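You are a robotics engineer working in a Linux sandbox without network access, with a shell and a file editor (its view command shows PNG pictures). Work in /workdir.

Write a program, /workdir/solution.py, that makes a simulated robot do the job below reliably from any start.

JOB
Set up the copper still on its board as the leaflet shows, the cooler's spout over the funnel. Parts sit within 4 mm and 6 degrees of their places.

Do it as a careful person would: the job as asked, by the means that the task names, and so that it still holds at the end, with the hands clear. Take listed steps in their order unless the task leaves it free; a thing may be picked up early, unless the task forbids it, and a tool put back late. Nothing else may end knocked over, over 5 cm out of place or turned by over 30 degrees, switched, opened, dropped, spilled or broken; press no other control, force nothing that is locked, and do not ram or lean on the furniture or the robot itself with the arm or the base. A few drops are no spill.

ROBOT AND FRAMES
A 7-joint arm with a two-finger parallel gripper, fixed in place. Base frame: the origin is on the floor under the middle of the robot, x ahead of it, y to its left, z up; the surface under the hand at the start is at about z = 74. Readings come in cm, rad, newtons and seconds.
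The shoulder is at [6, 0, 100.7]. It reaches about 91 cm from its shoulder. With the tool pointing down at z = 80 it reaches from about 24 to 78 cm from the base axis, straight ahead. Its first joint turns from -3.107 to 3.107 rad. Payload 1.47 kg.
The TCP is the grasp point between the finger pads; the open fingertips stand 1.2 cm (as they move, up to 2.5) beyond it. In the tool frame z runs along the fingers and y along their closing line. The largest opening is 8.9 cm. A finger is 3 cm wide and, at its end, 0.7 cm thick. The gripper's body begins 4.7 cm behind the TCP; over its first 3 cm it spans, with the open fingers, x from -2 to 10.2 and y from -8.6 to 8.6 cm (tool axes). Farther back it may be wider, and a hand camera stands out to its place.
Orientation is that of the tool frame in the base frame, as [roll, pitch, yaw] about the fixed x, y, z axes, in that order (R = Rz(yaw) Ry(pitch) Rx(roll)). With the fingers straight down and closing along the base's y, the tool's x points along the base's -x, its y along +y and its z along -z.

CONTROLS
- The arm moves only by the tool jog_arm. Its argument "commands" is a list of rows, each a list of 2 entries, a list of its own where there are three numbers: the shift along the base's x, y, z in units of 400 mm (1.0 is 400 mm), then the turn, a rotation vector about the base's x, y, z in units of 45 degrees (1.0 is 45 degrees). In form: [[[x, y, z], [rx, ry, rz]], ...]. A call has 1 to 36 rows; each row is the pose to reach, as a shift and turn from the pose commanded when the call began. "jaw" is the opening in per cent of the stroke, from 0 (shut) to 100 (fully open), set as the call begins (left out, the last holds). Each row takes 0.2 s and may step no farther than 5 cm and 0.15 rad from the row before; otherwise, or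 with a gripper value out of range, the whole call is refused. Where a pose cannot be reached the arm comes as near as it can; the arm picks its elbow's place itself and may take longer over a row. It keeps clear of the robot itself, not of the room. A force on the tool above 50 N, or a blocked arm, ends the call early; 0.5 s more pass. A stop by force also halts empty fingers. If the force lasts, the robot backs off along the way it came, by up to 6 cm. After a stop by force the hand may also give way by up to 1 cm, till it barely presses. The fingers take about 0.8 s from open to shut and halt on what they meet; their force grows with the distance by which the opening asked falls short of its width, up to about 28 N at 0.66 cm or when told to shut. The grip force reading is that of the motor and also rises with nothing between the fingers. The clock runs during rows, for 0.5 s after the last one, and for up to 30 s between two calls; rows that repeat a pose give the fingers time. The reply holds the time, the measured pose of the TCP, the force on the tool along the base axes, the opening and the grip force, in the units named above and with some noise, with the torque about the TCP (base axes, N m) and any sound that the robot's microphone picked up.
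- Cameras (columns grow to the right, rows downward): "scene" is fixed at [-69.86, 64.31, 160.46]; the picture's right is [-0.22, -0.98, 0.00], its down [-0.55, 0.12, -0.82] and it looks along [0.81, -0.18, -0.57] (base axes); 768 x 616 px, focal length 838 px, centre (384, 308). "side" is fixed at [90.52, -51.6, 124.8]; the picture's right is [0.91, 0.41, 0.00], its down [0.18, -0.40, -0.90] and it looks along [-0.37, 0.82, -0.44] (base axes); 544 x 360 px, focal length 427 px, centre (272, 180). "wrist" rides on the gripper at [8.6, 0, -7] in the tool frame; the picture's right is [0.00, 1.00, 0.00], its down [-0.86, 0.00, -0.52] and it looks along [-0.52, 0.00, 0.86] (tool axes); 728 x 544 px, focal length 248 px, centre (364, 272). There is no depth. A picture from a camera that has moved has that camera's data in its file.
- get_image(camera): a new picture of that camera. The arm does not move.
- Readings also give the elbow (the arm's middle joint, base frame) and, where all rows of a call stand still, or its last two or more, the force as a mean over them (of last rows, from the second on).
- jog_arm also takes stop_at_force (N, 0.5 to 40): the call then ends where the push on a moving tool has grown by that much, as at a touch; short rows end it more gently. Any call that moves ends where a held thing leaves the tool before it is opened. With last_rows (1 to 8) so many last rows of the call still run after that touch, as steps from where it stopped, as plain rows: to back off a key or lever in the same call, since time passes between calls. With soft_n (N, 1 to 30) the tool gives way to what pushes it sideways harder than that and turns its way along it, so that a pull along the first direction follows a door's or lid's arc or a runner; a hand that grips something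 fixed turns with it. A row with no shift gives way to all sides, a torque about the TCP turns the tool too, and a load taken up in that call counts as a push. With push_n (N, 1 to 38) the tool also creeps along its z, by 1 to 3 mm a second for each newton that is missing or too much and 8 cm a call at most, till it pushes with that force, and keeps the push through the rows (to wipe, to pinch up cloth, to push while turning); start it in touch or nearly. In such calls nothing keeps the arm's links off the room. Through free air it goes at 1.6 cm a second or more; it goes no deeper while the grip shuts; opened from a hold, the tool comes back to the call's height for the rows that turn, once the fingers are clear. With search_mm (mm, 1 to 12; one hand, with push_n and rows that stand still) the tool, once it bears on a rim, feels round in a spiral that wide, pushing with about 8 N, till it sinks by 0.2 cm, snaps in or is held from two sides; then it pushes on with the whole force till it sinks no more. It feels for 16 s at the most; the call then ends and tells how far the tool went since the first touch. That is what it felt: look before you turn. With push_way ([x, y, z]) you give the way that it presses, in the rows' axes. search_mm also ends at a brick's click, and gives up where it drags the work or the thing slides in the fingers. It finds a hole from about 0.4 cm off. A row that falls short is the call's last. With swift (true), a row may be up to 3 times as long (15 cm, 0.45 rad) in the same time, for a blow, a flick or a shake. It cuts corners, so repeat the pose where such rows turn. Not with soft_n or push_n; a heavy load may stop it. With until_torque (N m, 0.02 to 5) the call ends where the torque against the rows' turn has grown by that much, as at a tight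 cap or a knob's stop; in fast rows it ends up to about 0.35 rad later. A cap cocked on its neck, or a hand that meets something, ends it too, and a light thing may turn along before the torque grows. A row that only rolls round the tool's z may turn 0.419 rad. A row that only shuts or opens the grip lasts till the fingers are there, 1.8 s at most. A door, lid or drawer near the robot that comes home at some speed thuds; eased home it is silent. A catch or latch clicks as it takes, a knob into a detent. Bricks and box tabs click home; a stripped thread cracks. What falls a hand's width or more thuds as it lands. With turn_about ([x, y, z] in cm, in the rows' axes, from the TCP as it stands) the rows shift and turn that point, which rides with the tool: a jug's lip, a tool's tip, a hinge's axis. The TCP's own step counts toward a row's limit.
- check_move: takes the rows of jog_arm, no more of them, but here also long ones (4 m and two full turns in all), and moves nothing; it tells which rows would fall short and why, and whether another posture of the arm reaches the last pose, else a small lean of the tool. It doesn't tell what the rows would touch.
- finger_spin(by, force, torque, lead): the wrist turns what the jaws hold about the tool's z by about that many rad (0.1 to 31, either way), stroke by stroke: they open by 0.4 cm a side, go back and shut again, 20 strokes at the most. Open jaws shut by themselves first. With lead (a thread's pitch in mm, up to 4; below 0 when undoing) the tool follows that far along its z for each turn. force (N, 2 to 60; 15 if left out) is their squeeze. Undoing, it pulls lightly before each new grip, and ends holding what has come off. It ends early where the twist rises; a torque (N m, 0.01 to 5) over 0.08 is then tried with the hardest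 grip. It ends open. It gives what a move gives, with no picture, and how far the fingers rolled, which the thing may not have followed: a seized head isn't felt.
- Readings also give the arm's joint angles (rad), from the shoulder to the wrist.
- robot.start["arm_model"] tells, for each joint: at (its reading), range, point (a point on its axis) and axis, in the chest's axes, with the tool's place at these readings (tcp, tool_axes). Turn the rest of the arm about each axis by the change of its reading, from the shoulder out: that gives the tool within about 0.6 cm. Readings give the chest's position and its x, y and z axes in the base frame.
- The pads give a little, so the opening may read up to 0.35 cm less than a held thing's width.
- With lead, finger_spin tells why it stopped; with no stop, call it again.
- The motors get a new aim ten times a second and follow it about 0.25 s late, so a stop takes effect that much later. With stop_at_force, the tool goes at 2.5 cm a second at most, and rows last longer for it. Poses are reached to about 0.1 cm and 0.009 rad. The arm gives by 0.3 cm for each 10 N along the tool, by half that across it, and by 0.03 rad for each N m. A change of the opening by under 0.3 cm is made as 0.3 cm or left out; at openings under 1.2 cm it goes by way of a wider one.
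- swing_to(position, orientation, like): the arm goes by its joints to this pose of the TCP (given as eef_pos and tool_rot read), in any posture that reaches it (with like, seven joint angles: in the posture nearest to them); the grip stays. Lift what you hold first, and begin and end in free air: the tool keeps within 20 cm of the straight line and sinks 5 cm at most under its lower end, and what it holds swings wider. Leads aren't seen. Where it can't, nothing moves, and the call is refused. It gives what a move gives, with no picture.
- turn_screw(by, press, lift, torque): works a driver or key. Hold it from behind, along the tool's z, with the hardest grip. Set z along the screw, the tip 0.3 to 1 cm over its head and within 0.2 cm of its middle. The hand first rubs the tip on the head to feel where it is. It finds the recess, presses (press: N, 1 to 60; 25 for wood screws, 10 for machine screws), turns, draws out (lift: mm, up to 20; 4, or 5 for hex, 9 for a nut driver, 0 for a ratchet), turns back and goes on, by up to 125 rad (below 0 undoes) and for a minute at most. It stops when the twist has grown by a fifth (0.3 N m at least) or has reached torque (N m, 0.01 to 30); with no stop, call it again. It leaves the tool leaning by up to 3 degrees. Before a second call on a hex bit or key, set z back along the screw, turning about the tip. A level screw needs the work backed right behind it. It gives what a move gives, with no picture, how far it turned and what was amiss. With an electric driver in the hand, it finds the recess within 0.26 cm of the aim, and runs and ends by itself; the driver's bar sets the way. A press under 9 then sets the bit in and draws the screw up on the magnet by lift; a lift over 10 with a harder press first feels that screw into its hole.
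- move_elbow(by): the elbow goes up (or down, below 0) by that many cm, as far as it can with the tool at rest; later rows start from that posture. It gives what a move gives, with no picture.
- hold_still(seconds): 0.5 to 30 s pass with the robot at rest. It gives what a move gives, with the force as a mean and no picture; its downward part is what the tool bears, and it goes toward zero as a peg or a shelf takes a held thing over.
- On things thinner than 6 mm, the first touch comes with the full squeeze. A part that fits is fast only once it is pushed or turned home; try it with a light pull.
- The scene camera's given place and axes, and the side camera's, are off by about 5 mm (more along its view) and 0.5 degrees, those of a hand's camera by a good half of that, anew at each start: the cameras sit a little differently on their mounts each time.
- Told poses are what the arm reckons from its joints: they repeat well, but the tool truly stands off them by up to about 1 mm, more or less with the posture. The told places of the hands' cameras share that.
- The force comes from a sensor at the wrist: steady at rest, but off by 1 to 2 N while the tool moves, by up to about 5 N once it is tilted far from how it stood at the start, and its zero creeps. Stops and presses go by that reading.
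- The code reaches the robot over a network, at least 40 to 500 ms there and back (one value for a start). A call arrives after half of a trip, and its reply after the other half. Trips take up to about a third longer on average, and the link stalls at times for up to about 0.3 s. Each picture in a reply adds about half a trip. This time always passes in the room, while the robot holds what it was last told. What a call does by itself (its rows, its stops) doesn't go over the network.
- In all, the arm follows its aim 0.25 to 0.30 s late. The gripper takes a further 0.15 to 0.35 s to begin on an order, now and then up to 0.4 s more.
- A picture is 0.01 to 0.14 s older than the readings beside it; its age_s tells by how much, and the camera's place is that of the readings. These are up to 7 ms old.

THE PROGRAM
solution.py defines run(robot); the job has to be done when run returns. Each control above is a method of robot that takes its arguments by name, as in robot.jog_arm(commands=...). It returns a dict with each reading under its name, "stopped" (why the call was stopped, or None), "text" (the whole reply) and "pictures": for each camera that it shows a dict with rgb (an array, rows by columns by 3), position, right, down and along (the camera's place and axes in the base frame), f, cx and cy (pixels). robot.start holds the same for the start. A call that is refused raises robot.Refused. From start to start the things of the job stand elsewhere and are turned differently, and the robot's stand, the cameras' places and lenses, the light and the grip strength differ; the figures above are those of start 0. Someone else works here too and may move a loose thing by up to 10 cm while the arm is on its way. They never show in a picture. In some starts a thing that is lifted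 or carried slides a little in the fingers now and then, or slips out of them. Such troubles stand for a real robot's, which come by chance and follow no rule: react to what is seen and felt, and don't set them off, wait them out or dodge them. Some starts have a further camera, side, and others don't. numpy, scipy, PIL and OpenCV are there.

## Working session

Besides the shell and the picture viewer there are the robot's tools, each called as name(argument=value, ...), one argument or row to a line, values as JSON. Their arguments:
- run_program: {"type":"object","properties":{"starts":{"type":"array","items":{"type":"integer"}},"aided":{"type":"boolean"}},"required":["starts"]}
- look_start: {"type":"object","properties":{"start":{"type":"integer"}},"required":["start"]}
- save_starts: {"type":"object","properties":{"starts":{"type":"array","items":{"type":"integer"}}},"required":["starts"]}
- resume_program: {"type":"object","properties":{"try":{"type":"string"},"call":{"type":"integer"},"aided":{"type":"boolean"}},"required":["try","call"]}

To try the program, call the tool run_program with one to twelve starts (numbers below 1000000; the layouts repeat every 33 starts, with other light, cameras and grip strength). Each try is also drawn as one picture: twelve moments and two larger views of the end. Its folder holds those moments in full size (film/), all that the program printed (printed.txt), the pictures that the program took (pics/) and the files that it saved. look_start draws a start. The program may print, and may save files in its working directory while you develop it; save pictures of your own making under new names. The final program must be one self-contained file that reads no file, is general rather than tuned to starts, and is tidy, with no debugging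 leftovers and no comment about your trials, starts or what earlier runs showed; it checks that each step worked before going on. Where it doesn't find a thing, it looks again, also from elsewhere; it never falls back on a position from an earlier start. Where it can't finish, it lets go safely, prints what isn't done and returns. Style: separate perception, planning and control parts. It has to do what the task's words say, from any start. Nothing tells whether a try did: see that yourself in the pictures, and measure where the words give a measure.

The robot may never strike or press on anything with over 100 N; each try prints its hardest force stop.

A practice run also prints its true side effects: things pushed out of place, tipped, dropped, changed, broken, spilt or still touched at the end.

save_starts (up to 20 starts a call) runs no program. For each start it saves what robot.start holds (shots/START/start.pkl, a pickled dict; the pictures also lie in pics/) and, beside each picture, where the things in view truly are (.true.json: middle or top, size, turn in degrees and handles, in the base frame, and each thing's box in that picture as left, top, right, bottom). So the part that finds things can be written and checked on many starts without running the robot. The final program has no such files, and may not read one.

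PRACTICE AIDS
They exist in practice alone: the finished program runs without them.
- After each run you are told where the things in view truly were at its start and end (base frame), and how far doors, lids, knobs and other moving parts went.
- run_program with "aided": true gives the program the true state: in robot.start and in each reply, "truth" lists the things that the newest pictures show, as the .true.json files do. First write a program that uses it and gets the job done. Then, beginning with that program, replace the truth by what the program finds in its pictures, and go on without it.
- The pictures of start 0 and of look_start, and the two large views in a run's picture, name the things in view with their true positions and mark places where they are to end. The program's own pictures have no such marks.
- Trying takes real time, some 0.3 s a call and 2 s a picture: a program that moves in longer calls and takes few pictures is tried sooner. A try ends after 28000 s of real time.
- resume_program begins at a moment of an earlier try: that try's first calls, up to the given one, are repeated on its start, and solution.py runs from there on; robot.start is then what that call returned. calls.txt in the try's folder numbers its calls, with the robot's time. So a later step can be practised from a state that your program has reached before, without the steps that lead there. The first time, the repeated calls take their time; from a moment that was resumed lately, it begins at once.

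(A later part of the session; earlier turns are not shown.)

```bash
cd /workdir && cat src/e_find.py
```

```text
SURE = 0.68
LIKELY = 0.47
GONE = 0.33
SWIVELS = {'stand': np.pi / 4, 'bucket': np.pi}
SEARCH_ORDER = (('board', 'leaflet', 'pedestal', 'dish'), ('pot', 'bucket', 'stand', 'cradle', 'pipe'),
                ('helmet', 'coil', 'column', 'burner', 'basket', 'flask', 'rack', 'funnel', 'thermometer', 'wick'))


class Overview:
    """The colours in several pictures, laid over a square of the bench, in which things are sought.

    With a `field`, the colours of the wall and the floor beyond that outline do not count.
    """

    def __init__(self, pictures, middle, reach, cell, field=None):
        self.pictures, self.cell = pictures, cell
        side = steps(reach, cell)
        self.form = (len(side), len(side))
        self.places = grid(side + middle[0], side + middle[1], [BENCH])
        self.unexplained = pictures if field is None else [picture.within(field) for picture in pictures]
        self._pixels, self._layers = {}, {}

    def leaving_out(self, things):
        """The overview without the pixels that show these things."""
        rest = copy(self)
        rest.unexplained, rest._layers = [picture.leaving_out(things) for picture in self.unexplained], {}
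        return rest

    def _samples(self, colour, height):
        """For each picture and each cell at this height: the likeness to the colour, and whether it is shown."""
        if height not in self._pixels:
            places = self.places + height * UP
            self._pixels[height] = [picture.pixels(picture.project(places)) for picture in self.pictures]
        pairs = list(zip(self.unexplained, self._pixels[height]))
        return (np.float32([picture.likeness(colour)[at] for picture, at in pairs]) / 127,
                np.float32([picture.usable.ravel()[at] for picture, at in pairs]))

    def layer(self, colour, height):
        """How much each cell at this height has the colour, over all the pictures that show it."""
        if (colour, height) not in self._layers:
            likeness, shown = self._samples(colour, height)
            self._layers[colour, height] = ((likeness * shown).sum(0) / (shown.sum(0) + 1.0)).reshape(self.form)
        return self._layers[colour, height]

    def clear_layer(self, colour, floor):
        """How much each cell looks like bare bench or board, or at least unlike the colour, in its barest picture."""
        if ('clear', colour, floor) not in self._layers:
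            bare, shown = self._samples('ground' if floor > 1 else 'bench', floor)
            clear = np.maximum(bare, -0.7 * self._samples(colour, floor)[0] - 0.1)
            self._layers['clear', colour, floor] = (np.where(shown, clear, -1).max(0) * shown.any(0)).reshape(self.form)
        return self._layers['clear', colour, floor]

    def _mean_over(self, layers, offsets):
        """For each cell, the mean of the layers at these offsets from it."""
        total = np.zeros(self.form, np.float32)
        rows, cols = self.form
        for layer, (i, j) in zip(layers, np.round(offsets[:, :2] / self.cell).astype(int)):
            if abs(i) < rows and abs(j) < cols:
                total[max(-i, 0):rows - max(i, 0), max(-j, 0):cols - max(j, 0)] += \
                    layer[max(i, 0):rows + min(i, 0), max(j, 0):cols + min(j, 0)]
        return total.ravel() / len(offsets)

    def scores(self, shape, rest, floor):
        """For each cell, how well the colours fit a thing that rests like this over it, with bare floor round it."""
        points, normals, colours = shape.skin(shape.grain)
        outer = (normals @ rest[2, :3] > -0.3) & (points @ rest[2, :3] < 12)
        outer[outer] = ~shape.hides((points + 0.1 * normals)[outer], apply(inverse(rest), 200 * UP), 0.3)
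        points = apply(rest, points) - apply(rest, shape.middle) * [1, 1, 0]
        heights = np.round((points[outer, 2] + floor) / 0.7) * 0.7
        inside = self._mean_over([self.layer(*key) for key in zip(colours[outer], heights)], points[outer])
        if floor > 1:
            inside -= 0.7 * self._mean_over([self.layer('ground', height) for height in heights], points[outer])
        foot = outline_of((points[points[:, 2] < 8, None] + circle(1.0, 0, 8)).reshape(-1, 3))
        halo = along_outline(foot, shape.grain)
        names, counts = np.unique(colours[outer], return_counts=True)
        return inside + 0.5 * self._mean_over([self.clear_layer(names[counts.argmax()], floor)] * len(halo), halo)

    def bench_outline(self):
        """The outline of all that looks like bare bench."""
        beyond_robot = (np.linalg.norm(self.places[:, :2], axis=1) > 27).reshape(self.form)
        grey = np.uint8((self.layer('bench', 0) > 0.25) & beyond_robot)
        grey = cv2.morphologyEx(grey, cv2.MORPH_OPEN, np.ones((round(3 / self.cell),) * 2, np.uint8))
        labels = cv2.connectedComponents(cv2.dilate(grey, np.ones((round(12 / self.cell),) * 2, np.uint8)))[1].ravel()
        largest = 1 + np.argmax(np.bincount(labels, minlength=2)[1:])
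        return outline_of(self.places[(labels == largest) & (grey.ravel() > 0)])

    def spots(self, shape, rests, floors, count):
        """The likeliest spots, each with its score and with the poses there, the likeliest first.

        `floors` is the height of what a thing would rest on in each cell, or NaN.
        """
        scores = np.full((len(rests), len(floors)), -np.inf, np.float32)
        for floor in np.unique(floors[np.isfinite(floors)]):
            for row, rest in zip(scores, rests):
                row[floors == floor] = self.scores(shape, rest, floor)[floors == floor]
        for index in best_apart(self.places, scores.max(0), count, 1.5 + 0.5 * shape.size):
            near = np.flatnonzero(np.linalg.norm(self.places - self.places[index], axis=1) < 1.6)
            cells, best = near[scores[:, near].argmax(1)], scores[:, near].max(1)
            feet = self.places[cells] + floors[cells, None] * UP
            yield best.max(), [shifted(rests[k], feet[k] - apply(rests[k], shape.middle) * [1, 1, 0])
                               for k in np.argsort(-best) if best[k] > best.max() - 0.45 / np.sqrt(shape.size)]


def all_yaws(name, rests):
    """The rests at as many turns about the vertical as it takes to tell them apart."""
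    turned_rests = []
    for rest in rests:
        on_end = abs(rest[2, 2]) > 0.99
        count = 1 if on_end and (name in SWIVELS or not has_yaw(name)) else max(5 * SHAPES[name].size, 16)
        turned_rests += [pose(rotation=rot_z(a)) @ rest for a in 2 * np.pi * spread(count)]
    return turned_rests


def over(name, things, places):
    """For each place, whether it lies over the board or the rack."""
    if name not in things:
        return np.zeros(len(places), bool)
    return SHAPES[name].distance(apply(inverse(things[name]), places) * [1, 1, 0] + 0.5 * UP) < 0


def in_range(places, beyond):
    distance = np.linalg.norm(places[:, :2] - SHOULDER[:2], axis=1)
    return (distance > 14) & (distance < 91 + beyond)


class Watch:
    """Keeps track of where the things are.

    `field` outlines what looks like the bench, `bench` the part of it that is known to bear things.
    `brought` names the parts that were last held over their seats, `placed` those that have been felt
    into them, and `dim` those that show poorly there.
    """

    def __init__(self, tool, raw):
        self.mount = Mount(inverse(tool) @ camera_pose(raw))
        self.things, self.certainty, self.last_seen = {}, {}, {}
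        self.field = self.bench = None
        self.brought, self.placed, self.dim = set(), set(), set()

    def board_bearing(self, scene):
        """Roughly where the board lies, as seen from the shoulder."""
        overview = Overview([Picture(scene, Mount())], SHOULDER, 95, 1.0)
        floors = np.where(in_range(overview.places, 0), 0, np.nan)
        _, frames = next(overview.spots(SHAPES['board'], all_yaws('board', [np.eye(4)])[::2], floors, 1))
        return heading(frames[0][:3, 3] - SHOULDER)

    def fit(self, name, frame, pictures, reach=1.2, trust=0.0):
        """Fits a thing near this pose, resting as the pose has it.

        A fit right at the pose is preferred by `trust`. Legs and a spout are sought anew if there are several pictures.
        """
        shape, blockers = SHAPES[name], blockers_of(self.things, name, frame)
        pictures = best_views(pictures, shape, frame)
        tipped = min(0.08, 0.25 / shape.size) * (0.05 < lean_of(frame) < 3.1)
        freedom = [0.3, 0.3, 0.02 + tipped, tipped, tipped, 0.1 * (has_yaw(name) or tipped > 0)]
        options = shifted(frame, grid(*[steps(reach, reach / 7)] * 2, [0]))
        sighting = track(shape, frame, pictures, options, freedom, blockers)
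        if name == 'pipe' and len(pictures) == 1 and not tipped:
            near = refine(shape, frame, pictures, [0, 0.3, 0, 0, 0, 0.1], blockers, frame[:3, :3])
            sighting = near if near.support + 0.2 > sighting.support else sighting
        elif trust:
            near = refine(shape, frame, pictures, freedom, blockers, reaches=(1.5, 1.5))
            sighting = near if near.support + trust > sighting.support else sighting
        if name in SWIVELS and len(pictures) > 1:
            swivelled = swivel(shape, sighting.frame, pictures, SWIVELS[name], blockers)
            sighting = refine(shape, swivelled, pictures, freedom, blockers, reaches=(2, 1.5))
            body, limbs = shape.body_and_limbs
            seen = verify(limbs, sighting.frame, pictures, [*blockers, (body, sighting.frame)])
            sighting.support = min(sighting.support, 0.3 + seen.support)
        sighting.colour = colour_match(shape, sighting.frame, pictures, blockers)
        return sighting

    def follow(self, name, pictures, reach=1.2):
        return self.fit(name, self.things[name], pictures, reach)

    def askew(self, name, frame, pictures, pivot, shifts):
        """The best fit of a part that is tilted out of a pose about a pivot, and shifted."""
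        shape, blockers = SHAPES[name], blockers_of(self.things, name, frame)
        axes = np.eye(3) if has_yaw(name) else frame[:3, :3]
        tilts = [turned(frame, rot_of(axes @ tilt), pivot) for tilt in grid(steps(0.36, 0.12), steps(0.36, 0.12), [0])]
        pictures = best_views(pictures, shape, frame)
        sighting = track(shape, frame, pictures, np.vstack([shifted(tilted, shifts) for tilted in tilts]),
                         [0.3, 0.3, 0.3, 0.08, 0.08, 0.05 * (has_yaw(name) or is_tipped(frame))], blockers)
        sighting.colour = colour_match(shape, sighting.frame, pictures, blockers)
        return sighting

    def at_seat(self, name, seat, pictures):
        """The best fit of a part that sits in its seat, or askew on the seat's rim."""
        level = self.vouch(name, self.fit(name, seat, pictures, 0.4, 0.08), pictures, True)
        if level.score > SURE:
            return level
        shifts = grid(steps(0.8, 0.4), steps(0.8, 0.4), np.arange(0, 1.7, 0.4))
        askew = self.vouch(name, self.askew(name, seat, pictures, seat[:3, 3], shifts), pictures, True)
        return askew if askew.score > max(level.score + 0.12, LIKELY) else level

    def in_seat(self, name, pictures):
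        """The sighting of a part in its seat, if it can have got there and is not just the seat's own looks."""
        if name not in self.brought or not has_seat(STEP_OF[name], self.things):
            return Sighting()
        sighting = self.at_seat(name, seat_of(STEP_OF[name], self.things), pictures)
        view = (sighting.frame, best_views(pictures, SHAPES[name], sighting.frame),
                blockers_of(self.things, name, sighting.frame))
        empty = name not in self.placed and (name == 'wick' and colour_match(WICK_TIP, *view) < -0.15
                                             or name == 'coil' and verify(COIL_SOCKET, *view).support < 0.35)
        return Sighting() if empty else sighting

    def propped(self, name, frame, pictures):
        """The best fit of a part near this pose that leans on something."""
        shifts = grid(steps(1.6, 0.4), steps(1.6, 0.4), np.arange(-0.4, 1.3, 0.4))
        leaning = self.askew(name, frame, pictures, apply(frame, SHAPES[name].middle), shifts)
        return self.fit(name, leaning.frame, pictures, 0.4)

    def is_free(self, name, frame):
        """Whether no other thing takes up the room of this one."""
        points = apply(frame, SHAPES[name].skin(1.0)[0])
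        return all(SHAPES[other].distance(apply(inverse(place), points)).min() > -0.6
                   for other, place in self.things.items() if other not in (name, 'board', 'rack', 'cradle', 'leaflet'))

    def vouch(self, name, sighting, pictures, seated=False):
        """Takes from a part's sighting the support that it owes to other things; in its seat, to the board's rings."""
        if name not in STEP_OF or (seated and (STEP_OF[name].base != 'board' or 'board' not in self.things)):
            return sighting
        shape, frame = SHAPES[name], sighting.frame
        holders = ('rack', 'cradle') if name == 'pipe' else ('rack',)
        others = {'board': self.things['board']} if seated else without(self.things, name, *holders)
        rests = [picture.leaving_out(others) for picture in best_views(pictures, shape, frame)]
        blockers = blockers_of(self.things, name, frame)
        on_board = over('board', self.things, apply(frame, shape.middle[None]))[0]
        if on_board and name == 'flask':
            sighting.colour = paleness(shape, frame, rests, blockers)
            if seated and sighting.colour > 0:
                return sighting
        own = verify(shape, frame, rests, blockers)
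        sighting.support = min(sighting.support, 0.08 + own.support * min(1, own.count / (0.4 * sighting.count + 1)))
        if on_board and not seated:
            sighting.colour = min(sighting.colour, 0.2)
        elif is_tipped(frame) and not on_board:
            sighting.colour = min(sighting.colour, 0.2 + bareness(shape, frame, rests))
        return sighting

    def _fits_at(self, name, frames, pictures):
        """Fits the few poses at one spot whose outlines the pictures show best."""
        shape = SHAPES[name]
        reach = max(1.2, 0.13 * shape.size)
        if name == 'leaflet':
            frames = [frame for frame in frames if frame[:3, 1] @ (frame[:3, 3] - SHOULDER) > 0]
        if len(frames) > 3:
            pictures, shifts = best_views(pictures, shape, frames[0]), grid(*[steps(reach, reach / 4)] * 2, [0])
            options = [shifted(frame, shifts) for frame in frames[:64]]
            scores = np.array([edge_scores(shape, frame, pictures, near, slack=1)
                               + (0.3 * colour_scores(shape, frame, pictures, near) if shape.size < 8 else 0)
                               for frame, near in zip(frames, options)])
            frames = [options[index][scores[index].argmax()] for index in np.argsort(-scores.max(1))]
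        return [self.fit(name, frame, pictures, reach) for frame in frames[:3 if shape.size > 4 else 5]]

    def seek(self, name, overview, rests, on_board, leaning):
        """The best sighting of a thing in any of these rests, either on the board or anywhere beside it."""
        shape, places = SHAPES[name], overview.places
        floors = np.where(on_board, 1.55, 0.4 * over('rack', self.things, places))
        floors[(over('board', self.things, places) != on_board) | ~in_range(places, 0.6 * shape.size)
               | (depth_in(self.field, places) < -1)] = np.nan
        best, top = Sighting(), -1
        count = 5 if shape.size > 4 else 14 if len(rests) == 1 else 8
        for rank, (score, frames) in enumerate(overview.spots(shape, all_yaws(name, rests), floors, count)):
            top = max(top, score)
            if score < top - (0.05 if best.score > SURE else 0.3):
                break
            fits = self._fits_at(name, frames, overview.pictures)
            if leaning and rank < 2 and max(fit.score for fit in [best, *fits]) < SURE:
                likeliest = (frames[0], max(fits, key=lambda fit: fit.score).frame)
                fits += [self.propped(name, frame, overview.pictures) for frame in likeliest]
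            for sighting in fits:
                if sighting.score > best.score and self.is_free(name, sighting.frame):
                    best = max(best, self.vouch(name, sighting, overview.pictures), key=lambda each: each.score)
        return best

    def _sight(self, name, overview, ways):
        """The best sighting of a thing where it last stood, or in the first few of four ways.

        The ways are: upright beside the board, tipped over beside it, upright on it, tipped over on it.
        """
        last = self.things.get('cradle') if name == 'pipe' else self.last_seen.get(name)
        best = Sighting()
        if last is not None and apply(last, SHAPES[name].skin(1.0)[0])[:, 2].min() < BENCH + 2.5:
            best = self.vouch(name, self.fit(name, last, overview.pictures, 2.0), overview.pictures)
            best = best if self.is_free(name, best.frame) else Sighting()
        options = [(False, False), (True, False), (False, True), (True, True)][:ways if name in STEP_OF else 1]
        for tipped, on_board in options:
            if (tipped or name != 'pipe') and best.score < SURE + 0.12 * (not tipped and not on_board):
                if tipped and 'rack' in self.things:
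                    overview = overview.leaving_out({'rack': self.things['rack']})
                rests = rests_of(name) if tipped else [pose(0.4 * UP * (name == 'cradle'))]
                other = self.seek(name, overview, rests, on_board, ways == 4 and name in STEP_OF)
                best = other if other.score > best.score + 0.04 * tipped else best
        return best

    def find(self, names, pictures, middle, reach, ways):
        """Seeks these things in their seats and round a place, and notes those that it finds."""
        cell = 0.5 if min(SHAPES[name].size for name in names) < 5 else 1.0
        overview = Overview(pictures, middle, reach, cell, self.field if ways == 4 else None)
        self.forget(*names)
        overview = overview.leaving_out(without(self.things, 'rack'))
        for name in sorted(names, key=lambda name: STEPS.index(STEP_OF[name]) if name in self.placed else -1):
            best = self.in_seat(name, pictures)
            elsewhere = self._sight(name, overview, ways) if best.score < SURE else Sighting()
            if name in self.placed and max(elsewhere.score - 0.2, GONE + 0.05) < best.score < SURE:
                self.things[name], self.certainty[name] = best.frame, SURE
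                self.dim.add(name)
            elif max(best.score, elsewhere.score) > LIKELY - 0.12 * (ways == 1):
                self.note(name, max(best, elsewhere, key=lambda each: each.score))
            if name in self.things and name not in ('cradle', 'rack'):
                overview = overview.leaving_out({name: self.things[name]})

    def note(self, name, sighting):
        """Keeps a sighting; one of a part that lies is never sure before a close look."""
        self.things[name] = sighting.frame
        self.certainty[name] = min(sighting.score, SURE - 0.01) if is_tipped(sighting.frame) else sighting.score

    @property
    def missing(self):
        return [name for group in SEARCH_ORDER for name in group if name not in self.things]

    def forget(self, *names):
        self.last_seen.update({name: self.things[name] for name in names if name in self.things})
        self.things = without(self.things, *names)

    def find_all(self, pictures, middle):
        """Finds the things, the plainest first, and with them how the camera sits."""
        self.field = Overview(pictures, middle, 75, 1.0).bench_outline()
        for group in SEARCH_ORDER:
            self.find(group, pictures, middle, 66, 1 + (group is SEARCH_ORDER[-1]))
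            if self.things:
                self.things = calibrate(self.things, pictures, self.mount)
                for picture in pictures:
                    picture.mask_hand()
        for name in list(self.things):
            self.note(name, replace(self.follow(name, pictures, 0.3), frame=self.things[name]))
            if self.certainty[name] < LIKELY:
                self.forget(name)
        feet = [apply(frame, SHAPES[name].skin(1.0)[0]) for name, frame in self.things.items()
                if self.certainty[name] > SURE]
        self.bench = outline_of(np.vstack([middle] + [points[points[:, 2] < BENCH + 1] for points in feet]))

    def check(self, name, pictures):
        """The sighting of a thing where it is thought to be, or None if the pictures show too little of that place."""
        shape, frame, blockers = SHAPES[name], self.things[name], blockers_of(self.things, name)
        clear = []
        for picture in best_views(pictures, shape, frame):
            if picture.shows(apply(frame, shape.skin(2 * shape.grain)[0])).mean() > 0.4:
                outline = apply(frame, shape.outline(apply(inverse(frame), picture.eye), shape.size / 15)[0])
                if in_sight(picture, outline, blockers).mean() > 0.55:
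                    clear.append(picture)
        if not clear:
            return None
        sighting = refine(shape, frame, clear, [0.1, 0.1, 0.02, 0, 0, 0.01 * has_yaw(name)], blockers, reaches=(3, 1.5))
        sighting.colour = colour_match(shape, sighting.frame, clear, blockers)
        return self.vouch(name, sighting, clear, True) if sighting.count >= 25 else None

    def neighbours(self, name):
        """The other parts that stand close to this one."""
        return [other for other, frame in without(self.things, name).items()
                if other in STEP_OF and are_near(name, self.things[name][:3, 3], other, frame[:3, 3])]

    def gone(self, pictures, names):
        """Those of the things that the pictures show not to be where they were, and that bear no part that still is."""
        sightings = {name: self.check(name, pictures) for name in names}
        gone = [name for name, sighting in sightings.items()
                if sighting and max(sighting.score, sighting.support) < GONE - 0.18 * (name in self.dim)]
        borne = [step for step in STEPS
                 if sightings.get(step.part) and step.part not in gone and misfit(step, self.things) < 2]
        return [name for name in gone if not any(name in step.bases for step in borne)]

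    def in_hand(self, step, picture, grasp):
        """Fits the held part, which may have slid or swung in the fingers since it was grasped.

        One picture hardly tells these apart, so each counts only where it fits clearly better,
        and the more so the farther it takes the part aside or up: a part slides by its weight.
        """
        self.things[step.part] = frame = picture.tool @ inverse(grasp)
        shape, axes = SHAPES[step.part], picture.tool[:3, :3]
        loose = step.grip.pinch or step.part == 'pipe'
        pivot = apply(grasp, [0, 0, fingertip(step.grip.width) - 1.2])
        firm = np.array([0.25, 0.1, 0.05, 0.05 if loose else 0.008, 0.008, 0.04 if loose else 0.008])
        sags = grid(steps(0.04 * loose, 0.02), [0], [0])
        swings = grid(steps(0.36 * loose, 0.12), steps(0.36, 0.12), [0])
        offsets = grid(steps(0.6, 0.2), steps(0.2, 0.1), [0])
        slides = grid(steps(0.8, 0.2), [0], np.arange(-0.6, 2.1, 0.2))
        rated = []
        for turns, shifts, extra, margin in ((sags, offsets, 0, 0), (sags, slides, [0, 0, 0.3, 0, 0, 0], 0.08),
                                             (swings, slides, [0, 0, 0.3, 0.03 * loose, 0.06, 0], 0.18)):
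            swung = [turned(frame, rot_of(axes @ turn), apply(frame, pivot)) for turn in turns]
            options = np.vstack([shifted(each, shifts @ axes.T) for each in swung])
            fit = track(shape, frame, [picture], options, firm + extra, axes=axes, pivot=pivot)
            x, y, rise = apply(fit.frame, pivot) - apply(frame, pivot)
            rated.append((fit.support - margin - 0.4 * min(np.hypot(x, y) + max(rise, 0), 0.8), fit))
        return max(rated, key=lambda each: each[0])[1]

    def settle(self, name, picture):
        """Corrects a thing's place by a little, if the picture shows enough of it."""
        freedom = [0.04, 0.04, 0.01, 0, 0, 0.003 * has_yaw(name)]
        fit = refine(SHAPES[name], self.things[name], [picture], freedom, blockers_of(self.things, name))
        if fit.count > 25 and fit.support > 0.45:
            self.things[name] = fit.frame
        return fit
```

```bash
cd /workdir && cat src/g_control.py
```

```text
# ======================================================================================
# Control
# ======================================================================================

TOUCH = 4.0
ROWS_PER_CALL = 36
SHIFT_UNIT = 40
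TURN_UNIT = np.pi / 4
SEATED = 0.3
NUDGES = np.vstack([np.zeros(3), circle(0.22, 0, 6), np.zeros(3), circle(0.42, 0, 6)])
MOST_MOVES = 8
MOST_SETBACKS = 40
MOST_REPEATS = 8


class Setback(Exception):
    """A move did not do what it was meant to do; `place` is where to look for the cause."""

    def __init__(self, text, place=None):
        super().__init__(text)
        self.place = place


MISHAPS = (Setback, ArithmeticError, LookupError, ValueError, cv2.error)


def eased(count):
    """Shares of a way of so many steps, with shorter steps at its ends."""
    index = np.arange(count + 2)
    speeds = np.minimum(1, 0.35 * np.minimum(index + 1, count + 2 - index))
    return np.cumsum(speeds) / speeds.sum()


def row_to(goal, now):
    """The row of jog_arm that takes the tool from one pose to another."""
    shift, turn = goal[:3, 3] - now[:3, 3], vector_of(goal[:3, :3] @ now[:3, :3].T)
    return [(shift / SHIFT_UNIT).tolist(), (turn / TURN_UNIT).tolist()]


class Arm:
    """The robot's controls, in poses and cm."""

    def __init__(self, robot):
        self.robot, self.reading = robot, robot.start

    @property
    def twisted(self):
        """Whether the elbow or the wrist has wandered far from the usual posture."""
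        return abs(self.joints[2]) > 1.2 or abs(self.joints[4]) > 1.4

    @property
    def tool(self):
        return pose(self.reading['eef_pos'], Rotation.from_euler('xyz', self.reading['tool_rot']).as_matrix())

    @property
    def joints(self):
        return np.array(self.reading['joint angles'])

    @property
    def opening(self):
        return self.reading['opening']

    def _call(self, control, **arguments):
        try:
            self.reading = control(**arguments)
        except self.robot.Refused as refusal:
            raise Setback(f'the robot refused a move ({refusal})') from None

    def jog(self, tools, opening=None, **options):
        """Passes through the poses, one to a row; returns why it stopped early, if it did."""
        if opening is not None:
            options['jaw'] = float(np.clip(100 * opening / FULL_OPENING, 0, 100))
        for done in range(0, len(tools), ROWS_PER_CALL):
            now, marks = self.tool, tools[done:done + ROWS_PER_CALL]
            self._call(self.robot.jog_arm, commands=[row_to(mark, now) for mark in marks], **options)
            if self.reading['stopped'] or separation(self.tool, marks[-1])[0] > 1.0:
                return self.reading['stopped'] or 'out of reach'
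        return None

    def glide(self, legs, step=4.4, turn=0.13, opening=None):
        """Runs along the legs, slowing down at the ends of each."""
        calls = [[]]
        for leg in legs:
            tools = [leg.at(share) for share in eased(leg.count(step, turn))]
            if calls[-1] and len(calls[-1]) + len(tools) > ROWS_PER_CALL:
                calls.append([])
            calls[-1] += tools
        for tools in calls:
            stopped = self.jog(tools or [self.tool], opening)
            if stopped:
                raise Setback(f'the arm did not get through ({stopped})')

    def move_to(self, tool, step=2.0):
        self.glide([Line(self.tool, tool)], step, 0.08)

    def move_toward(self, tool, step=2.0):
        """Goes straight toward a pose, as far as the arm reaches."""
        self.move_to(within_reach(self.tool, tool, self.joints), step)

    def feel_along(self, marks, force=TOUCH):
        """Goes through (pose, step) marks until it touches something; tells why it stopped on the way."""
        starts = [self.tool] + [tool for tool, _ in marks]
        tools = [row for start, (end, step) in zip(starts, marks) for row in Line(start, end).sampled(step, 0.03)[1:]]
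        return self.jog(tools, stop_at_force=force)

    def swing_to(self, tool, posture=None):
        """Goes by its joints to a pose in free air, in this posture or else in the usual one."""
        posture = usual_joints(tool[None])[0][0] if posture is None else posture
        angles = Rotation.from_matrix(tool[:3, :3]).as_euler('xyz')
        self._call(self.robot.swing_to, position=tool[:3, 3].tolist(), orientation=angles.tolist(),
                   like=posture.tolist())

    def set_opening(self, opening):
        self.jog([self.tool], opening)

    def photo(self, mount):
        return Picture(self.robot.get_image(camera='wrist')['pictures']['wrist'], mount, self.tool, self.opening)


class Lookout:
    """Takes the hand's camera to where it sees the things."""

    def __init__(self, arm, watch):
        self.arm, self.watch = arm, watch
        self.bearing = to_polar(arm.tool)[0]

    def photo(self):
        return self.arm.photo(self.watch.mount)

    def go_to(self, view):
        """Goes to a polar pose, or a free one above it; tells whether there was a way."""
        legs = plan_view(self.watch.things, view, self.arm.tool, self.arm.joints, self.arm.opening)
        if legs is not None:
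            self.arm.glide(legs)
        return legs is not None

    def withdraw(self):
        self.go_to(view_at(to_polar(self.arm.tool)[0], 36, BENCH + 44, 0, -0.3))

    def photos_from(self, views):
        pictures = []
        for view in views:
            self.straighten()
            if self.go_to(view):
                pictures.append(self.photo())
        return pictures

    def straighten(self, things=None, load=None):
        """Brings the elbow back up where it has wandered: on the spot if there is room, else high over everything."""
        arm, tool = self.arm, self.arm.tool
        if abs(arm.joints[2]) > 0.35:
            with suppress(Setback):
                for posture in plan_straightening(things or self.watch.things, tool, arm.joints, arm.opening, load):
                    arm.swing_to(tool, posture)
        if arm.twisted:
            self.untwist(things, load)

    def untwist(self, things=None, load=None):
        """Brings the arm into its usual posture, high over everything."""
        arm, things = self.arm, things or self.watch.things
        high = view_at(to_polar(arm.tool)[0], 42, BENCH + 46 + 8 * (load is not None), 0, -0.3 * (load is None))
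        legs = plan_view(things, high, arm.tool, arm.joints, arm.opening, load)
        if legs is not None:
            arm.glide(legs)
        else:
            now = to_polar(arm.tool)
            above = from_polar([now[0], min(now[1], 58), max(now[2] + 1, high[2]), *now[3:]])
            arm.feel_along([(above, 0.5)], 2 * TOUCH)
        if arm.tool[2, 3] < high[2] - 14:
            raise Setback('the arm cannot rise')
        self._swing_to(from_polar(high), things, load)

    def _swing_to(self, goal, things, load=None):
        """Swings into the usual posture at a pose: at once, or where that is refused, bit by bit."""
        arm = self.arm
        try:
            arm.swing_to(goal)
        except Setback:
            for posture in plan_unwinding(things, goal, arm.joints, arm.opening, load):
                arm.swing_to(forward(posture[None])[0][0], posture)

    def survey(self):
        """Finds all the things at the start."""
        arm, watch = self.arm, self.watch
        with suppress(Setback):
            arm.move_to(shifted(arm.tool, UP * max(0, BENCH + 33 - arm.tool[2, 3])), 4.0)
        self._swing_to(from_polar([self.bearing, 50, BENCH + 33, 0, 0, -0.4]), watch.things)
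        self.bearing = watch.board_bearing(arm.robot.start['pictures']['scene'])
        pictures = self.photos_from(survey_views(self.bearing, 1 if to_polar(arm.tool)[0] < self.bearing else -1))
        watch.find_all(pictures, self.middle)
        if 'board' in watch.things:
            self.bearing = heading(watch.things['board'][:3, 3] - SHOULDER)
        self._find_missing(pictures, self.middle, 66, 2)
        if self.wanted:
            self._find_missing(pictures + self.photos_from(other_views(self.bearing)), self.middle, 66, 4)

    @property
    def middle(self):
        return from_polar([self.bearing, 55, BENCH, 0, 0, 0])[:3, 3]

    @property
    def wanted(self):
        return [name for name in self.watch.missing if name == 'board' or name in STEP_OF]

    def _find_missing(self, pictures, middle, reach, ways):
        """Seeks what is missing in the pictures, and takes a closer look at what they show only faintly."""
        watch = self.watch
        for _ in range(2):
            if watch.missing:
                watch.find(watch.missing, pictures, middle, reach, ways)
            faint = [name for name in watch.things if name in STEP_OF and watch.certainty[name] < SURE]
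            for name in faint:
                pictures += self._look_closely(name, ways)
            if not set(faint) & set(self.wanted):
                return

    def _look_closely(self, name, ways):
        watch = self.watch
        place = apply(watch.things[name], SHAPES[name].middle)
        pictures = self.photos_from(views_of(place, 11 + SHAPES[name].size))
        if pictures:
            watch.find([name], pictures, place, 2 * SHAPES[name].size + 4, ways)
        watch.certainty[name] = SURE
        return pictures

    def search(self, place):
        """Checks the things round a place and seeks what is lost, there and then everywhere."""
        watch, pictures = self.watch, []
        for views, middle, reach in ((views_of(np.r_[place[:2], BENCH], 24), place, 26),
                                     (survey_views(self.bearing, 1), self.middle, 66),
                                     (other_views(self.bearing), self.middle, 66)):
            pictures += self.photos_from(views)
            watch.forget(*watch.gone(pictures, watch.things))
            if pictures:
                self._find_missing(pictures, middle, reach, 4)
            if not self.wanted:
                return

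    def expect(self, picture, names):
        """Raises a setback if the picture shows that any of these things has gone from its place."""
        gone = self.watch.gone([picture], names)
        if gone:
            place = self.watch.things[gone[0]][:3, 3]
            self.watch.forget(*gone)
            raise Setback(f'not where it was: the {", the ".join(gone)}', place)

    def check_placed(self, step, seat):
        """Sees how a part sits that has just been let go, from other sides too if there is doubt."""
        watch, part = self.watch, step.part
        pictures = [self.photo()]
        watch.note(part, watch.at_seat(part, seat, pictures))
        if watch.certainty[part] < LIKELY + 0.05 or misfit(step, watch.things) > 0.7 or part == 'bucket':
            pictures += self.photos_from(views_of(apply(seat, SHAPES[part].middle), 11 + SHAPES[part].size))
            watch.note(part, watch.at_seat(part, seat, pictures))
        if watch.certainty[part] < GONE:
            watch.forget(part)
            raise Setback(f'the {part} did not stay where it was put', seat[:3, 3])
        if watch.certainty[part] < LIKELY + 0.05:
            watch.dim.add(part)
        watch.certainty[part] = SURE


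class Mover:
    """Takes a part, carries it and sets it down."""

    def __init__(self, arm, lookout):
        self.arm, self.lookout, self.watch = arm, lookout, lookout.watch
        self.transfer, self.grasp, self.grip_opening = None, None, 0.0
        self.blocked = {part: () for part in STEP_OF}

    @property
    def others(self):
        return without(self.watch.things, self.transfer.step.part)

    @property
    def holding(self):
        return self.transfer is not None and self.arm.opening > 0.25

    def move(self, transfer):
        if self._approach(transfer):
            self._take(transfer)
            self._deliver()

    def _approach(self, transfer):
        """Goes up to the part and looks at it; tells whether the plan still fits."""
        watch, part = self.watch, transfer.step.part
        self.arm.glide(transfer.route, opening=transfer.opening)
        picture, before = self.lookout.photo(), watch.things[part]
        sighting = watch.follow(part, [picture])
        distance, angle = separation(sighting.frame @ transfer.grasp, transfer.pick)
        if sighting.score < LIKELY - 0.05 or (has_yaw(part) and distance > 0.5):
            watch.forget(part)
            raise Setback(f'the {part} is not where it was', before[:3, 3])
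        watch.things[part] = sighting.frame
        self.lookout.expect(picture, watch.neighbours(part))
        transfer.pick = sighting.frame @ transfer.grasp
        return distance < 0.5 and angle < 0.15

    def _take(self, transfer):
        """Closes on the part, which the pads then centre and square between them, and lifts it."""
        arm, step, pick = self.arm, transfer.step, transfer.pick
        frame, lift, grip = self.watch.things[step.part], lift_of(step, self.watch.things), step.grip
        arm.feel_along([(backed_off(pick, by), pace) for by, pace in ((4.5, 0.5), (0.6, 0.5), (-grip.deeper, 0.2))])
        reached = (arm.tool[:3, 3] - pick[:3, 3]) @ pick[:3, 2] > -0.3
        if reached:
            if grip.deeper:
                arm.move_to(shifted(arm.tool, 0.08 * UP))
            off = inverse(pick) @ arm.tool
            transfer.regrasp(transfer.grasp @ pose(off[:3, 3] * [1, 0, 1], rot_y(vector_of(off[:3, :3])[1])))
            arm.set_opening(0)
        if not reached or abs(arm.opening - grip.width + 0.1) > min(0.6, 0.5 * grip.width):
            self.blocked[step.part] += (pick,)
            arm.set_opening(transfer.opening)
            arm.move_to(backed_off(pick, STAND_OFF))
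            self.watch.forget(step.part)
            raise Setback(f'the fingers missed the {step.part}', frame[:3, 3])
        self.transfer, self.grasp, self.grip_opening = transfer, transfer.grasp, arm.opening
        self.watch.brought.discard(step.part)
        self.watch.placed.discard(step.part)
        arm.move_to(shifted(arm.tool, lift * UP), 1.0)

    def _check_hold(self):
        change, self.grip_opening = abs(self.arm.opening - self.grip_opening), self.arm.opening
        if not self.holding or change > 0.5:
            raise Setback(f'the {self.transfer.step.part} has slipped')

    def _deliver(self):
        arm, transfer = self.arm, self.transfer
        step = transfer.step
        self._check_hold()
        way = plan_route(self.others, arm.tool, shifted(transfer.place, step.rise * UP), arm.joints, arm.opening,
                         load_points(step.part, transfer.grasp))
        if way is None:
            raise Setback(f'there is no free way for the {step.part}')
        arm.glide(way[0], 3.2, 0.11)
        self._line_up()
        self._lower()
        seat = shifted(transfer.goal, (arm.tool - transfer.place)[:3, 3] * [1, 1, 0])
        self.watch.things[step.part] = seat
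        if step.spot is None:
            self.watch.brought.add(step.part)
            self.watch.placed.add(step.part)
        self._let_go()
        self.lookout.check_placed(step, seat)

    def _line_up(self):
        """Looks at the held part and its seat until it hangs right over it."""
        arm, watch, transfer = self.arm, self.watch, self.transfer
        step, support = transfer.step, 0.0
        for _ in range(3):
            self._check_hold()
            picture = self.lookout.photo()
            spin = inverse(seat_of(step, watch.things))[:3, :3] @ transfer.goal[:3, :3]
            sighting = watch.in_hand(step, picture, self.grasp)
            if sighting.support < support - 0.12:
                sighting = watch.in_hand(step, picture, transfer.grasp)
            support = sighting.support
            if support < 0.33:
                if step.spot is None:
                    raise Setback(f'the {step.part} does not hang as it should')
                return
            watch.things[step.part] = sighting.frame
            transfer.grasp = inverse(sighting.frame) @ picture.tool
            self.lookout.expect(picture, step.bases)
            for base in step.bases:
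                watch.settle(base, picture)
            transfer.place = seat_of(step, watch.things) @ pose(rotation=spin) @ transfer.grasp
            hover = shifted(transfer.place, step.rise * UP)
            distance, angle = separation(arm.tool, hover)
            if distance < 0.6 and angle < 0.06:
                return
            arm.move_to(hover)

    def _lower(self):
        """Lowers the part till it touches; where it catches on a rim, tries again a little to the side."""
        arm, transfer = self.arm, self.transfer
        step = transfer.step
        short = self._feel_down(transfer.place)
        for nudge in NUDGES if step.socketed else []:
            if short < SEATED or (nudge.any() and short > step.entry + 0.5):
                break
            if nudge.any():
                arm.move_to(shifted(arm.tool, 0.5 * UP), 0.5)
            else:
                arm.move_to(shifted(transfer.place, step.rise * UP), 1.0)
                self._line_up()
            short = self._feel_down(shifted(transfer.place, nudge))
        if short >= SEATED and step.spot is None:
            self.blocked[step.part] += (transfer.place,)
            arm.move_to(shifted(transfer.place, step.rise * UP), 1.0)
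            raise Setback(f'the {step.part} does not go into its place')

    def _feel_down(self, place):
        """Goes down to a pose, and on from each touch for as long as the part sinks; returns how far short it ends."""
        arm, step = self.arm, self.transfer.step
        short = arm.tool[2, 3] - place[2, 3]
        while True:
            marks = [(min(short, step.rise - 0.8), 0.4), (step.entry + 0.3, 0.4),
                     (0.4, 0.15 + 0.03 * step.entry), (-0.8, 0.12)]
            arm.feel_along([(shifted(place, height * UP), pace) for height, pace in marks if height <= short], 3.0)
            self._check_hold()
            before, short = short, arm.tool[2, 3] - place[2, 3]
            if short < SEATED or short > before - 0.15:
                return short
            place = shifted(place, (arm.tool - place)[:3, 3] * [1, 1, 0])

    def _let_go(self):
        arm = self.arm
        arm.set_opening(widest_opening(self.others, arm.tool, self.transfer.step.grip))
        self.transfer = None
        arm.move_toward(backed_off(arm.tool, STAND_OFF), 1.6)

    def empty_hand(self):
        """Sets down what the hand still holds; forgets where a part is that it has lost."""
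        arm, watch = self.arm, self.watch
        if self.holding:
            arm.set_opening(0)
        if self.holding:
            self.grip_opening = arm.opening
            self.lookout.straighten(self.others, load_points(self.transfer.step.part, self.transfer.grasp))
            transfer = plan_set_down(self.transfer, self.others, watch.bench, arm.tool, arm.joints)
            back = self.transfer.step.aside(self.transfer.pick @ inverse(self.transfer.grasp))
            self.transfer = transfer or replace(self.transfer, step=back, place=self.transfer.pick)
            self._deliver()
        elif self.transfer is not None:
            part, self.transfer = self.transfer.step.part, None
            if 'board' in watch.things and is_over_seat(part, arm.tool @ inverse(self.grasp), watch.things, 7):
                watch.brought.add(part)
            watch.forget(part)
            arm.move_to(shifted(arm.tool, LIFT * UP))

    def put_down(self):
        """Lowers a part that cannot be carried anywhere till something bears it, and lets go."""
        if self.holding:
            self.arm.feel_along([(shifted(self.arm.tool, (BENCH - self.arm.tool[2, 3]) * UP), 0.5)], 3.0)
            self.watch.forget(self.transfer.step.part)
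            self._let_go()


class Job:
    """Builds the still step by step, and deals with what goes wrong on the way."""

    def __init__(self, robot):
        self.arm = Arm(robot)
        self.watch = Watch(self.arm.tool, robot.start['pictures']['wrist'])
        self.lookout = Lookout(self.arm, self.watch)
        self.mover = Mover(self.arm, self.lookout)
        self.moves = dict.fromkeys(STEP_OF, 0)
        self.placings = dict.fromkeys(STEP_OF, 0)
        self.unchecked = list(STEPS)

    def _plan(self, planner, step):
        self.lookout.straighten()
        step = replace(step, shunned=self.mover.blocked[step.part])
        return planner(step, self.watch.things, self.watch.bench, self.arm.tool, self.arm.joints)

    def _fetch_early(self):
        while self.unchecked:
            step = self.unchecked.pop()
            transfer = self._plan(plan_early, step) if step.part in self.watch.things else None
            if transfer is not None:
                self.unchecked += [step] * (self.moves[step.part] < 2)
                self.moves[step.part] += 1
                self.mover.move(transfer)

    def _next_step(self):
        left = steps_left(self.watch.things, [part for part, count in self.placings.items() if count > 2])
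        return left[0] if left else None

    def _work(self):
        """Does the steps that are left; returns what keeps it from going on, if anything does."""
        if 'board' not in self.watch.things:
            return 'the board cannot be found'
        self._fetch_early()
        while step := self._next_step():
            if step.part not in self.watch.things:
                self.lookout.search(self.lookout.middle)
                if step.part not in self.watch.things:
                    return f'the {step.part} cannot be found'
                continue
            if self.moves[step.part] >= MOST_MOVES:
                return f'the {step.part} cannot be put in its place'
            self.moves[step.part] += 1
            transfer = self._plan(plan_next, step)
            if transfer is None:
                self.lookout.untwist()
                transfer = self._plan(plan_next, step)
            if transfer is None:
                self.moves[step.part] += 2
                place = self.watch.things[step.part][:3, 3]
                self.watch.forget(step.part)
                raise Setback(f'the {step.part} cannot be reached', place)
            self.mover.move(transfer)
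            self.placings[step.part] += misfit(step, self.watch.things) < 2
        self._inspect()
        return None

    def _inspect(self):
        """Looks the finished still over from both ends."""
        board = self.watch.things['board']
        for along in (RECEIVER, STILL):
            for picture in self.lookout.photos_from(views_of(apply(board, [along, 0, 0]), 36)[:1]):
                self.lookout.expect(picture, [*STEP_OF, 'board'])

    def run(self):
        trouble, obstacle, setbacks = None, 'too much went wrong', []
        while len(setbacks) < MOST_SETBACKS:
            try:
                if self.watch.bench is None:
                    self.lookout.survey()
                elif trouble is not None:
                    self.mover.empty_hand()
                    self.lookout.search(trouble)
                obstacle = self._work()
                break
            except MISHAPS as setback:
                print(f'Setback: {setback}.')
                trouble = self.arm.tool[:3, 3] if getattr(setback, 'place', None) is None else setback.place
                setbacks.append(str(setback))
                if setbacks[-MOST_REPEATS:].count(str(setback)) == MOST_REPEATS:
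                    break
        self._finish(obstacle)

    def _finish(self, obstacle):
        """Leaves the hand empty and clear, and tells what is not done."""
        for action in (self.mover.empty_hand, self.mover.put_down, self.lookout.withdraw):
            try:
                action()
            except MISHAPS as setback:
                print(f'While taking the hand clear: {setback}.')
        left = [step.part for step in steps_left(self.watch.things)]
        if obstacle:
            print(f'Stopped: {obstacle}.')
        print(f'Not done: {", ".join(left)}.' if left else 'The still is set up.')


def run(robot):
    Job(robot).run()
```

```bash
cd /workdir && cat src/a_head.py
```

```text
"""Sets up the copper still on its board, in the order of the leaflet.

Lengths are in cm and angles in rad. A pose is a 4 x 4 matrix; a part's own frame has its
origin in the middle of its foot and z along its axis. The file has six sections: geometry,
the parts, the robot, perception, planning and control.
"""
from contextlib import suppress
from copy import copy
from dataclasses import dataclass, field, replace
from functools import cached_property
from itertools import islice

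import cv2
import numpy as np
from scipy.ndimage import maximum_filter
from scipy.spatial.transform import Rotation

# ======================================================================================
# Geometry
# ======================================================================================

UP = np.array([0.0, 0.0, 1.0])
BENCH = 74.0


def rot_x(a):
    c, s = np.cos(a), np.sin(a)
    return np.array([[1, 0, 0], [0, c, -s], [0, s, c]])


def rot_y(a):
    c, s = np.cos(a), np.sin(a)
    return np.array([[c, 0, s], [0, 1, 0], [-s, 0, c]])


def rot_z(a):
    c, s = np.cos(a), np.sin(a)
    return np.array([[c, -s, 0], [s, c, 0], [0, 0, 1]])


def rot_of(vector):
    return cv2.Rodrigues(np.asarray(vector, float))[0]


def vector_of(rotation):
    return Rotation.from_matrix(rotation).as_rotvec()


def pose(place=(0, 0, 0), rotation=None):
    result = np.eye(4)
    result[:3, 3] = place
    if rotation is not None:
        result[:3, :3] = rotation
    return result


def poses(places, rotations):
    result = np.tile(np.eye(4), (len(places), 1, 1))
    result[:, :3, 3], result[:, :3, :3] = places, rotations
    return result


def inverse(frame):
    back = frame[:3, :3].T
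    return pose(-back @ frame[:3, 3], back)


def apply(frame, points):
    return np.asarray(points, float) @ frame[:3, :3].T + frame[:3, 3]


def apply_each(frames, points):
    """The same points in each of many frames."""
    return points @ frames[..., :3, :3].swapaxes(-1, -2) + frames[..., None, :3, 3]


def shifted(frames, by):
    result = np.array(frames) + np.zeros(np.shape(by)[:-1] + (1, 1))
    result[..., :3, 3] += by
    return result


def turned(frame, rotation, pivot):
    """The frame after a turn about a point, both given in the outer frame."""
    return pose(pivot + rotation @ (frame[:3, 3] - pivot), rotation @ frame[:3, :3])


def unit(vectors):
    return vectors / np.maximum(np.linalg.norm(vectors, axis=-1, keepdims=True), 1e-9)


def wrap(angle, period=2 * np.pi):
    return (angle + period / 2) % period - period / 2


def heading(vector):
    return float(np.arctan2(vector[1], vector[0]))


def yaw_of(frame):
    return heading(frame[:3, 0])


def lean_of(frame):
    return float(np.arccos(np.clip(frame[2, 2], -1, 1)))


def is_tipped(frame):
    return lean_of(frame) > 0.5


def rotation_between(a, b):
    axis = np.cross(a, b)
    return rot_of(unit(axis) * np.arctan2(np.linalg.norm(axis), a @ b))


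def spread(count):
    """Evenly spaced fractions strictly between 0 and 1."""
    count = max(1, int(round(count)))
    return (np.arange(count) + 0.5) / count


def grid(*axes):
    return np.stack(np.meshgrid(*axes, indexing='ij'), -1).reshape(-1, len(axes))


def steps(reach, step):
    count = int(round(reach / step))
    return np.arange(-count, count + 1) * step


def circle(radius, height, count):
    a = 2 * np.pi * spread(count)
    return np.c_[radius * np.cos(a), radius * np.sin(a), np.full(len(a), height)]


def outline_of(places):
    return cv2.convexHull(np.float32(places[:, :2]))[:, 0]


def depth_in(outline, places):
    """For each place, how far it lies inside a convex outline."""
    sides = unit(np.roll(outline, -1, 0) - outline)
    offsets = places[:, None, :2] - outline
    return (sides[:, 0] * offsets[..., 1] - sides[:, 1] * offsets[..., 0]).min(1)


def along_outline(outline, spacing):
    corners = np.array(outline, float)
    return np.vstack([np.linspace(a, b, int(np.ceil(np.linalg.norm(b - a) / spacing)), endpoint=False)
                      for a, b in zip(corners, np.roll(corners, -1, 0))])


class Lathe:
    """A turned solid. Its profile runs up the outside and back down the inside.

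    A profile point is (radius, height, colour of the face that follows[, 'edge']).
    """

    CELL = 0.02

    def __init__(self, profile, at=(0, 0, 0), outlined=True):
        self.rz = np.array([p[:2] for p in profile], float)
        self.colours = [p[2] for p in profile]
        self.creases = [p[:2] for p in profile if len(p) > 3]
        self.at = np.array(at, float)
        self.outlined = outlined
        self.steps = np.roll(self.rz, -1, 0) - self.rz
        self.normals = unit(self.steps[:, ::-1] * [1, -1])
        raster = np.zeros((self.rz.max(0)[::-1] / self.CELL).astype(int) + 4, np.uint8)
        cv2.fillPoly(raster, [np.round((self.rz / self.CELL + [0, 1]) * 16).astype(np.int32)], 1, shift=4)
        outside, inside = (cv2.distanceTransform(r, cv2.DIST_L2, cv2.DIST_MASK_PRECISE) for r in (1 - raster, raster))
        self.raster = (outside - np.maximum(inside - 1, 0)) * self.CELL

    def distance(self, points):
        p = points - self.at
        col = (np.hypot(p[..., 0], p[..., 1]) / self.CELL + 0.5).astype(int)
        row = (p[..., 2] / self.CELL + 1.5).astype(int)
        rows, cols = self.raster.shape
        near_row, near_col = np.clip(row, 0, rows - 1), np.minimum(col, cols - 1)
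        within = self.raster[near_row, near_col]
        return np.where(within < 0, within, np.hypot(within, self.CELL * np.hypot(row - near_row, col - near_col)))

    def edges(self, eye, spacing):
        points, tangents = [np.zeros((0, 3))], [np.zeros((0, 3))]
        for radius, height in self.creases:
            ring = circle(radius, height, max(8, 2 * np.pi * radius / spacing))
            points.append(ring)
            tangents.append(np.c_[-ring[:, 1], ring[:, 0], 0 * ring[:, 0]] / radius)
        if self.outlined:
            p, t = self._contour(eye - self.at, spacing)
            points.append(p)
            tangents.append(t)
        return np.vstack(points) + self.at, np.vstack(tangents)

    def _contour(self, eye, spacing):
        """Where the line of sight grazes the rounded outside."""
        top = int(np.argmax(self.rz[:, 1]))
        faces = [i for i in range(top) if self.steps[i, 1] > 0.05]
        normals = self.normals[faces]
        ends = []
        for k, i in enumerate(faces):
            pair = []
            for j in (k - 1, k + 1):
                smooth = 0 <= j < len(faces) and abs(faces[j] - i) == 1 and normals[j] @ normals[k] > 0.85
                pair.append(unit(normals[j] + normals[k]) if smooth else normals[k])
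            ends.append(pair)
        share = np.linspace(0, 1, 25)[None, :, None]
        ends = np.array(ends)
        normal = ends[:, :1] * (1 - share) + ends[:, 1:] * share
        r, z = np.moveaxis(self.rz[faces][:, None] + self.steps[faces][:, None] * share, -1, 0)
        cosine = (normal[..., 0] * r - normal[..., 1] * (eye[2] - z)) / (
            normal[..., 0] * max(np.hypot(eye[0], eye[1]), 1e-3))
        grazed = np.abs(cosine) < 1
        points, tangents = [], []
        for side in (-1, 1):
            a = heading(eye) + side * np.arccos(np.clip(cosine, -1, 1))
            curve = np.stack([r * np.cos(a), r * np.sin(a), z], -1)
            length = np.linalg.norm(np.diff(curve, axis=1), axis=-1) * (grazed[:, 1:] & grazed[:, :-1])
            count = np.floor(np.cumsum(length) / spacing + 0.5)
            chosen = (np.diff(count, prepend=0) > 0).reshape(length.shape)
            outward = np.stack([normal[..., 0] * np.cos(a), normal[..., 0] * np.sin(a), normal[..., 1]], -1)
            points.append(curve[:, 1:][chosen])
            tangents.append(unit(np.cross(outward[:, 1:][chosen], points[-1] - eye)))
        return np.vstack(points), np.vstack(tangents)

    def skin(self, spacing):
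        for start, step, normal, colour in zip(self.rz, self.steps, self.normals, self.colours):
            if colour:
                for share in spread(np.linalg.norm(step) / spacing):
                    radius, height = start + share * step
                    ring = circle(radius, height, max(3, 2 * np.pi * radius / spacing))
                    yield ring + self.at, ring * [1, 1, 0] / radius * normal[0] + UP * normal[1], colour


class Tube:
    """A round tube along a line of points."""

    def __init__(self, line, radius, colour):
        self.line, self.radius, self.colour = np.array(line, float), radius, colour

    def distance(self, points):
        nearest = np.full(points.shape[:-1], np.inf)
        for start, step in zip(self.line, np.diff(self.line, axis=0)):
            share = np.clip((points - start) @ step / (step @ step), 0, 1)
            nearest = np.minimum(nearest, np.linalg.norm(points - start - share[..., None] * step, axis=-1))
        return nearest - self.radius

    def _axis(self, spacing):
        steps = np.diff(self.line, axis=0)
        run = np.r_[0, np.cumsum(np.linalg.norm(steps, axis=1))]
        at = spread(run[-1] / spacing) * run[-1]
        index = np.searchsorted(run, at) - 1
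        along = unit(steps)[index]
        return self.line[index] + along * (at - run[index])[:, None], along

    def edges(self, eye, spacing):
        axis, along = self._axis(spacing)
        side = self.radius * unit(np.cross(along, axis - eye))
        return np.vstack([axis + side, axis - side]), np.vstack([along, along])

    def skin(self, spacing):
        axis, along = self._axis(spacing)
        first = unit(np.cross(along, [0.01, 1, 0.01]))
        for normal in (first, -first, np.cross(along, first), -np.cross(along, first)):
            yield axis + self.radius * normal, normal, self.colour


class Block:
    """A box, given by two opposite corners and a turn about the origin.

    `edged` names the edges that show in a picture: 'all', 'top' or 'upright'.
    """

    def __init__(self, low, high, colour, edged='all', rotation=np.eye(3)):
        self.low, self.size = np.array(low, float), np.subtract(high, low)
        self.colour, self.edged, self.rotation = colour, edged, rotation

    def distance(self, points):
        beyond = np.abs(points @ self.rotation - self.low - self.size / 2) - self.size / 2
        return np.linalg.norm(np.maximum(beyond, 0), axis=-1) + np.minimum(beyond.max(-1), 0)

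    def _point(self, shares):
        return (self.low + self.size * shares) @ self.rotation.T

    def edges(self, eye, spacing):
        points, tangents = [], []
        for axis in {'all': (0, 1, 2), 'top': (0, 1), 'upright': (2,)}[self.edged]:
            share = spread(self.size[axis] / spacing)
            for corner in ((0, 1), (1, 1)) if self.edged == 'top' else ((0, 0), (0, 1), (1, 0), (1, 1)):
                points.append(self._point(np.insert(np.tile(np.array(corner, float), (len(share), 1)), axis, share, 1)))
                tangents.append(np.tile(self.rotation[:, axis], (len(share), 1)))
        return np.vstack(points), np.vstack(tangents)

    def skin(self, spacing):
        for axis in range(3):
            flat = grid(*[spread(self.size[k] / spacing) for k in range(3) if k != axis])
            for side in (0, 1):
                normal = self.rotation[:, axis] * (2 * side - 1)
                yield self._point(np.insert(flat, axis, side, 1)), np.tile(normal, (len(flat), 1)), self.colour


class Shape:
    """The solids of one thing, and what an eye sees of them."""

    def __init__(self, *solids):
        self.solids = solids
        self._skins = {}
        points = self.skin(0.5)[0]
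        self.middle = (points.min(0) + points.max(0)) / 2
        self.size = float(np.linalg.norm(points - self.middle, axis=1).max()) + 0.2
        self.grain = max(float(np.sqrt(len(points) / 1600)), 0.24)

    def skin(self, spacing):
        """Points spread over the surface, with their normals and colour names."""
        if spacing not in self._skins:
            patches = [patch for solid in self.solids for patch in solid.skin(spacing)]
            self._skins[spacing] = (np.vstack([p[0] for p in patches]), np.vstack([p[1] for p in patches]),
                                    np.concatenate([[p[2]] * len(p[0]) for p in patches]))
        return self._skins[spacing]

    def distance(self, points):
        return np.min([solid.distance(points) for solid in self.solids], axis=0)

    @cached_property
    def body_and_limbs(self):
        """The round solids and the others, as two shapes."""
        return [Shape(*[solid for solid in self.solids if isinstance(solid, Lathe) == kind]) for kind in (True, False)]

    def marks(self, frames):
        """Numbers that differ between two poses by about as far as the shape's points do."""
        return np.concatenate([apply_each(frames, self.middle[None])[..., 0, :],
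                               0.6 * self.size * frames[..., :3, 0], 0.4 * self.size * frames[..., :3, 2]], axis=-1)

    def hides(self, points, eye, step=0.12):
        """For each point, whether the shape lies between it and the eye."""
        sight = unit(eye - points)
        closest = ((self.middle - points) * sight).sum(1)
        miss = np.linalg.norm(points + closest[:, None] * sight - self.middle, axis=1)
        near = np.flatnonzero((miss < self.size) & (closest > -self.size))
        hidden = np.zeros(len(points), bool)
        if len(near):
            first = np.maximum(closest[near] - self.size, 0.1)
            run = first[:, None] + np.arange(0, 2 * self.size, max(step, self.size / 60))
            probes = points[near, None] + run[..., None] * sight[near, None]
            hidden[near] = (self.distance(probes) < -0.015).any(1)
        return hidden

    def outline(self, eye, spacing):
        """The visible edge points and their tangents."""
        found = [solid.edges(eye, spacing) for solid in self.solids]
        points, tangents = np.vstack([f[0] for f in found]), np.vstack([f[1] for f in found])
        seen = ~self.hides(points, eye)
        return points[seen], tangents[seen]

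    def faces(self, eye, spacing):
        """The visible skin points and their colour names."""
        points, normals, colours = self.skin(spacing)
        facing = (normals * unit(eye - points)).sum(1)
        chosen = np.flatnonzero(facing > 0.1 + 0.9 * (np.arange(len(points)) * 0.618 % 1) ** 2)
        chosen = chosen[~self.hides(points[chosen], eye, 0.2)]
        return points[chosen], colours[chosen]
```

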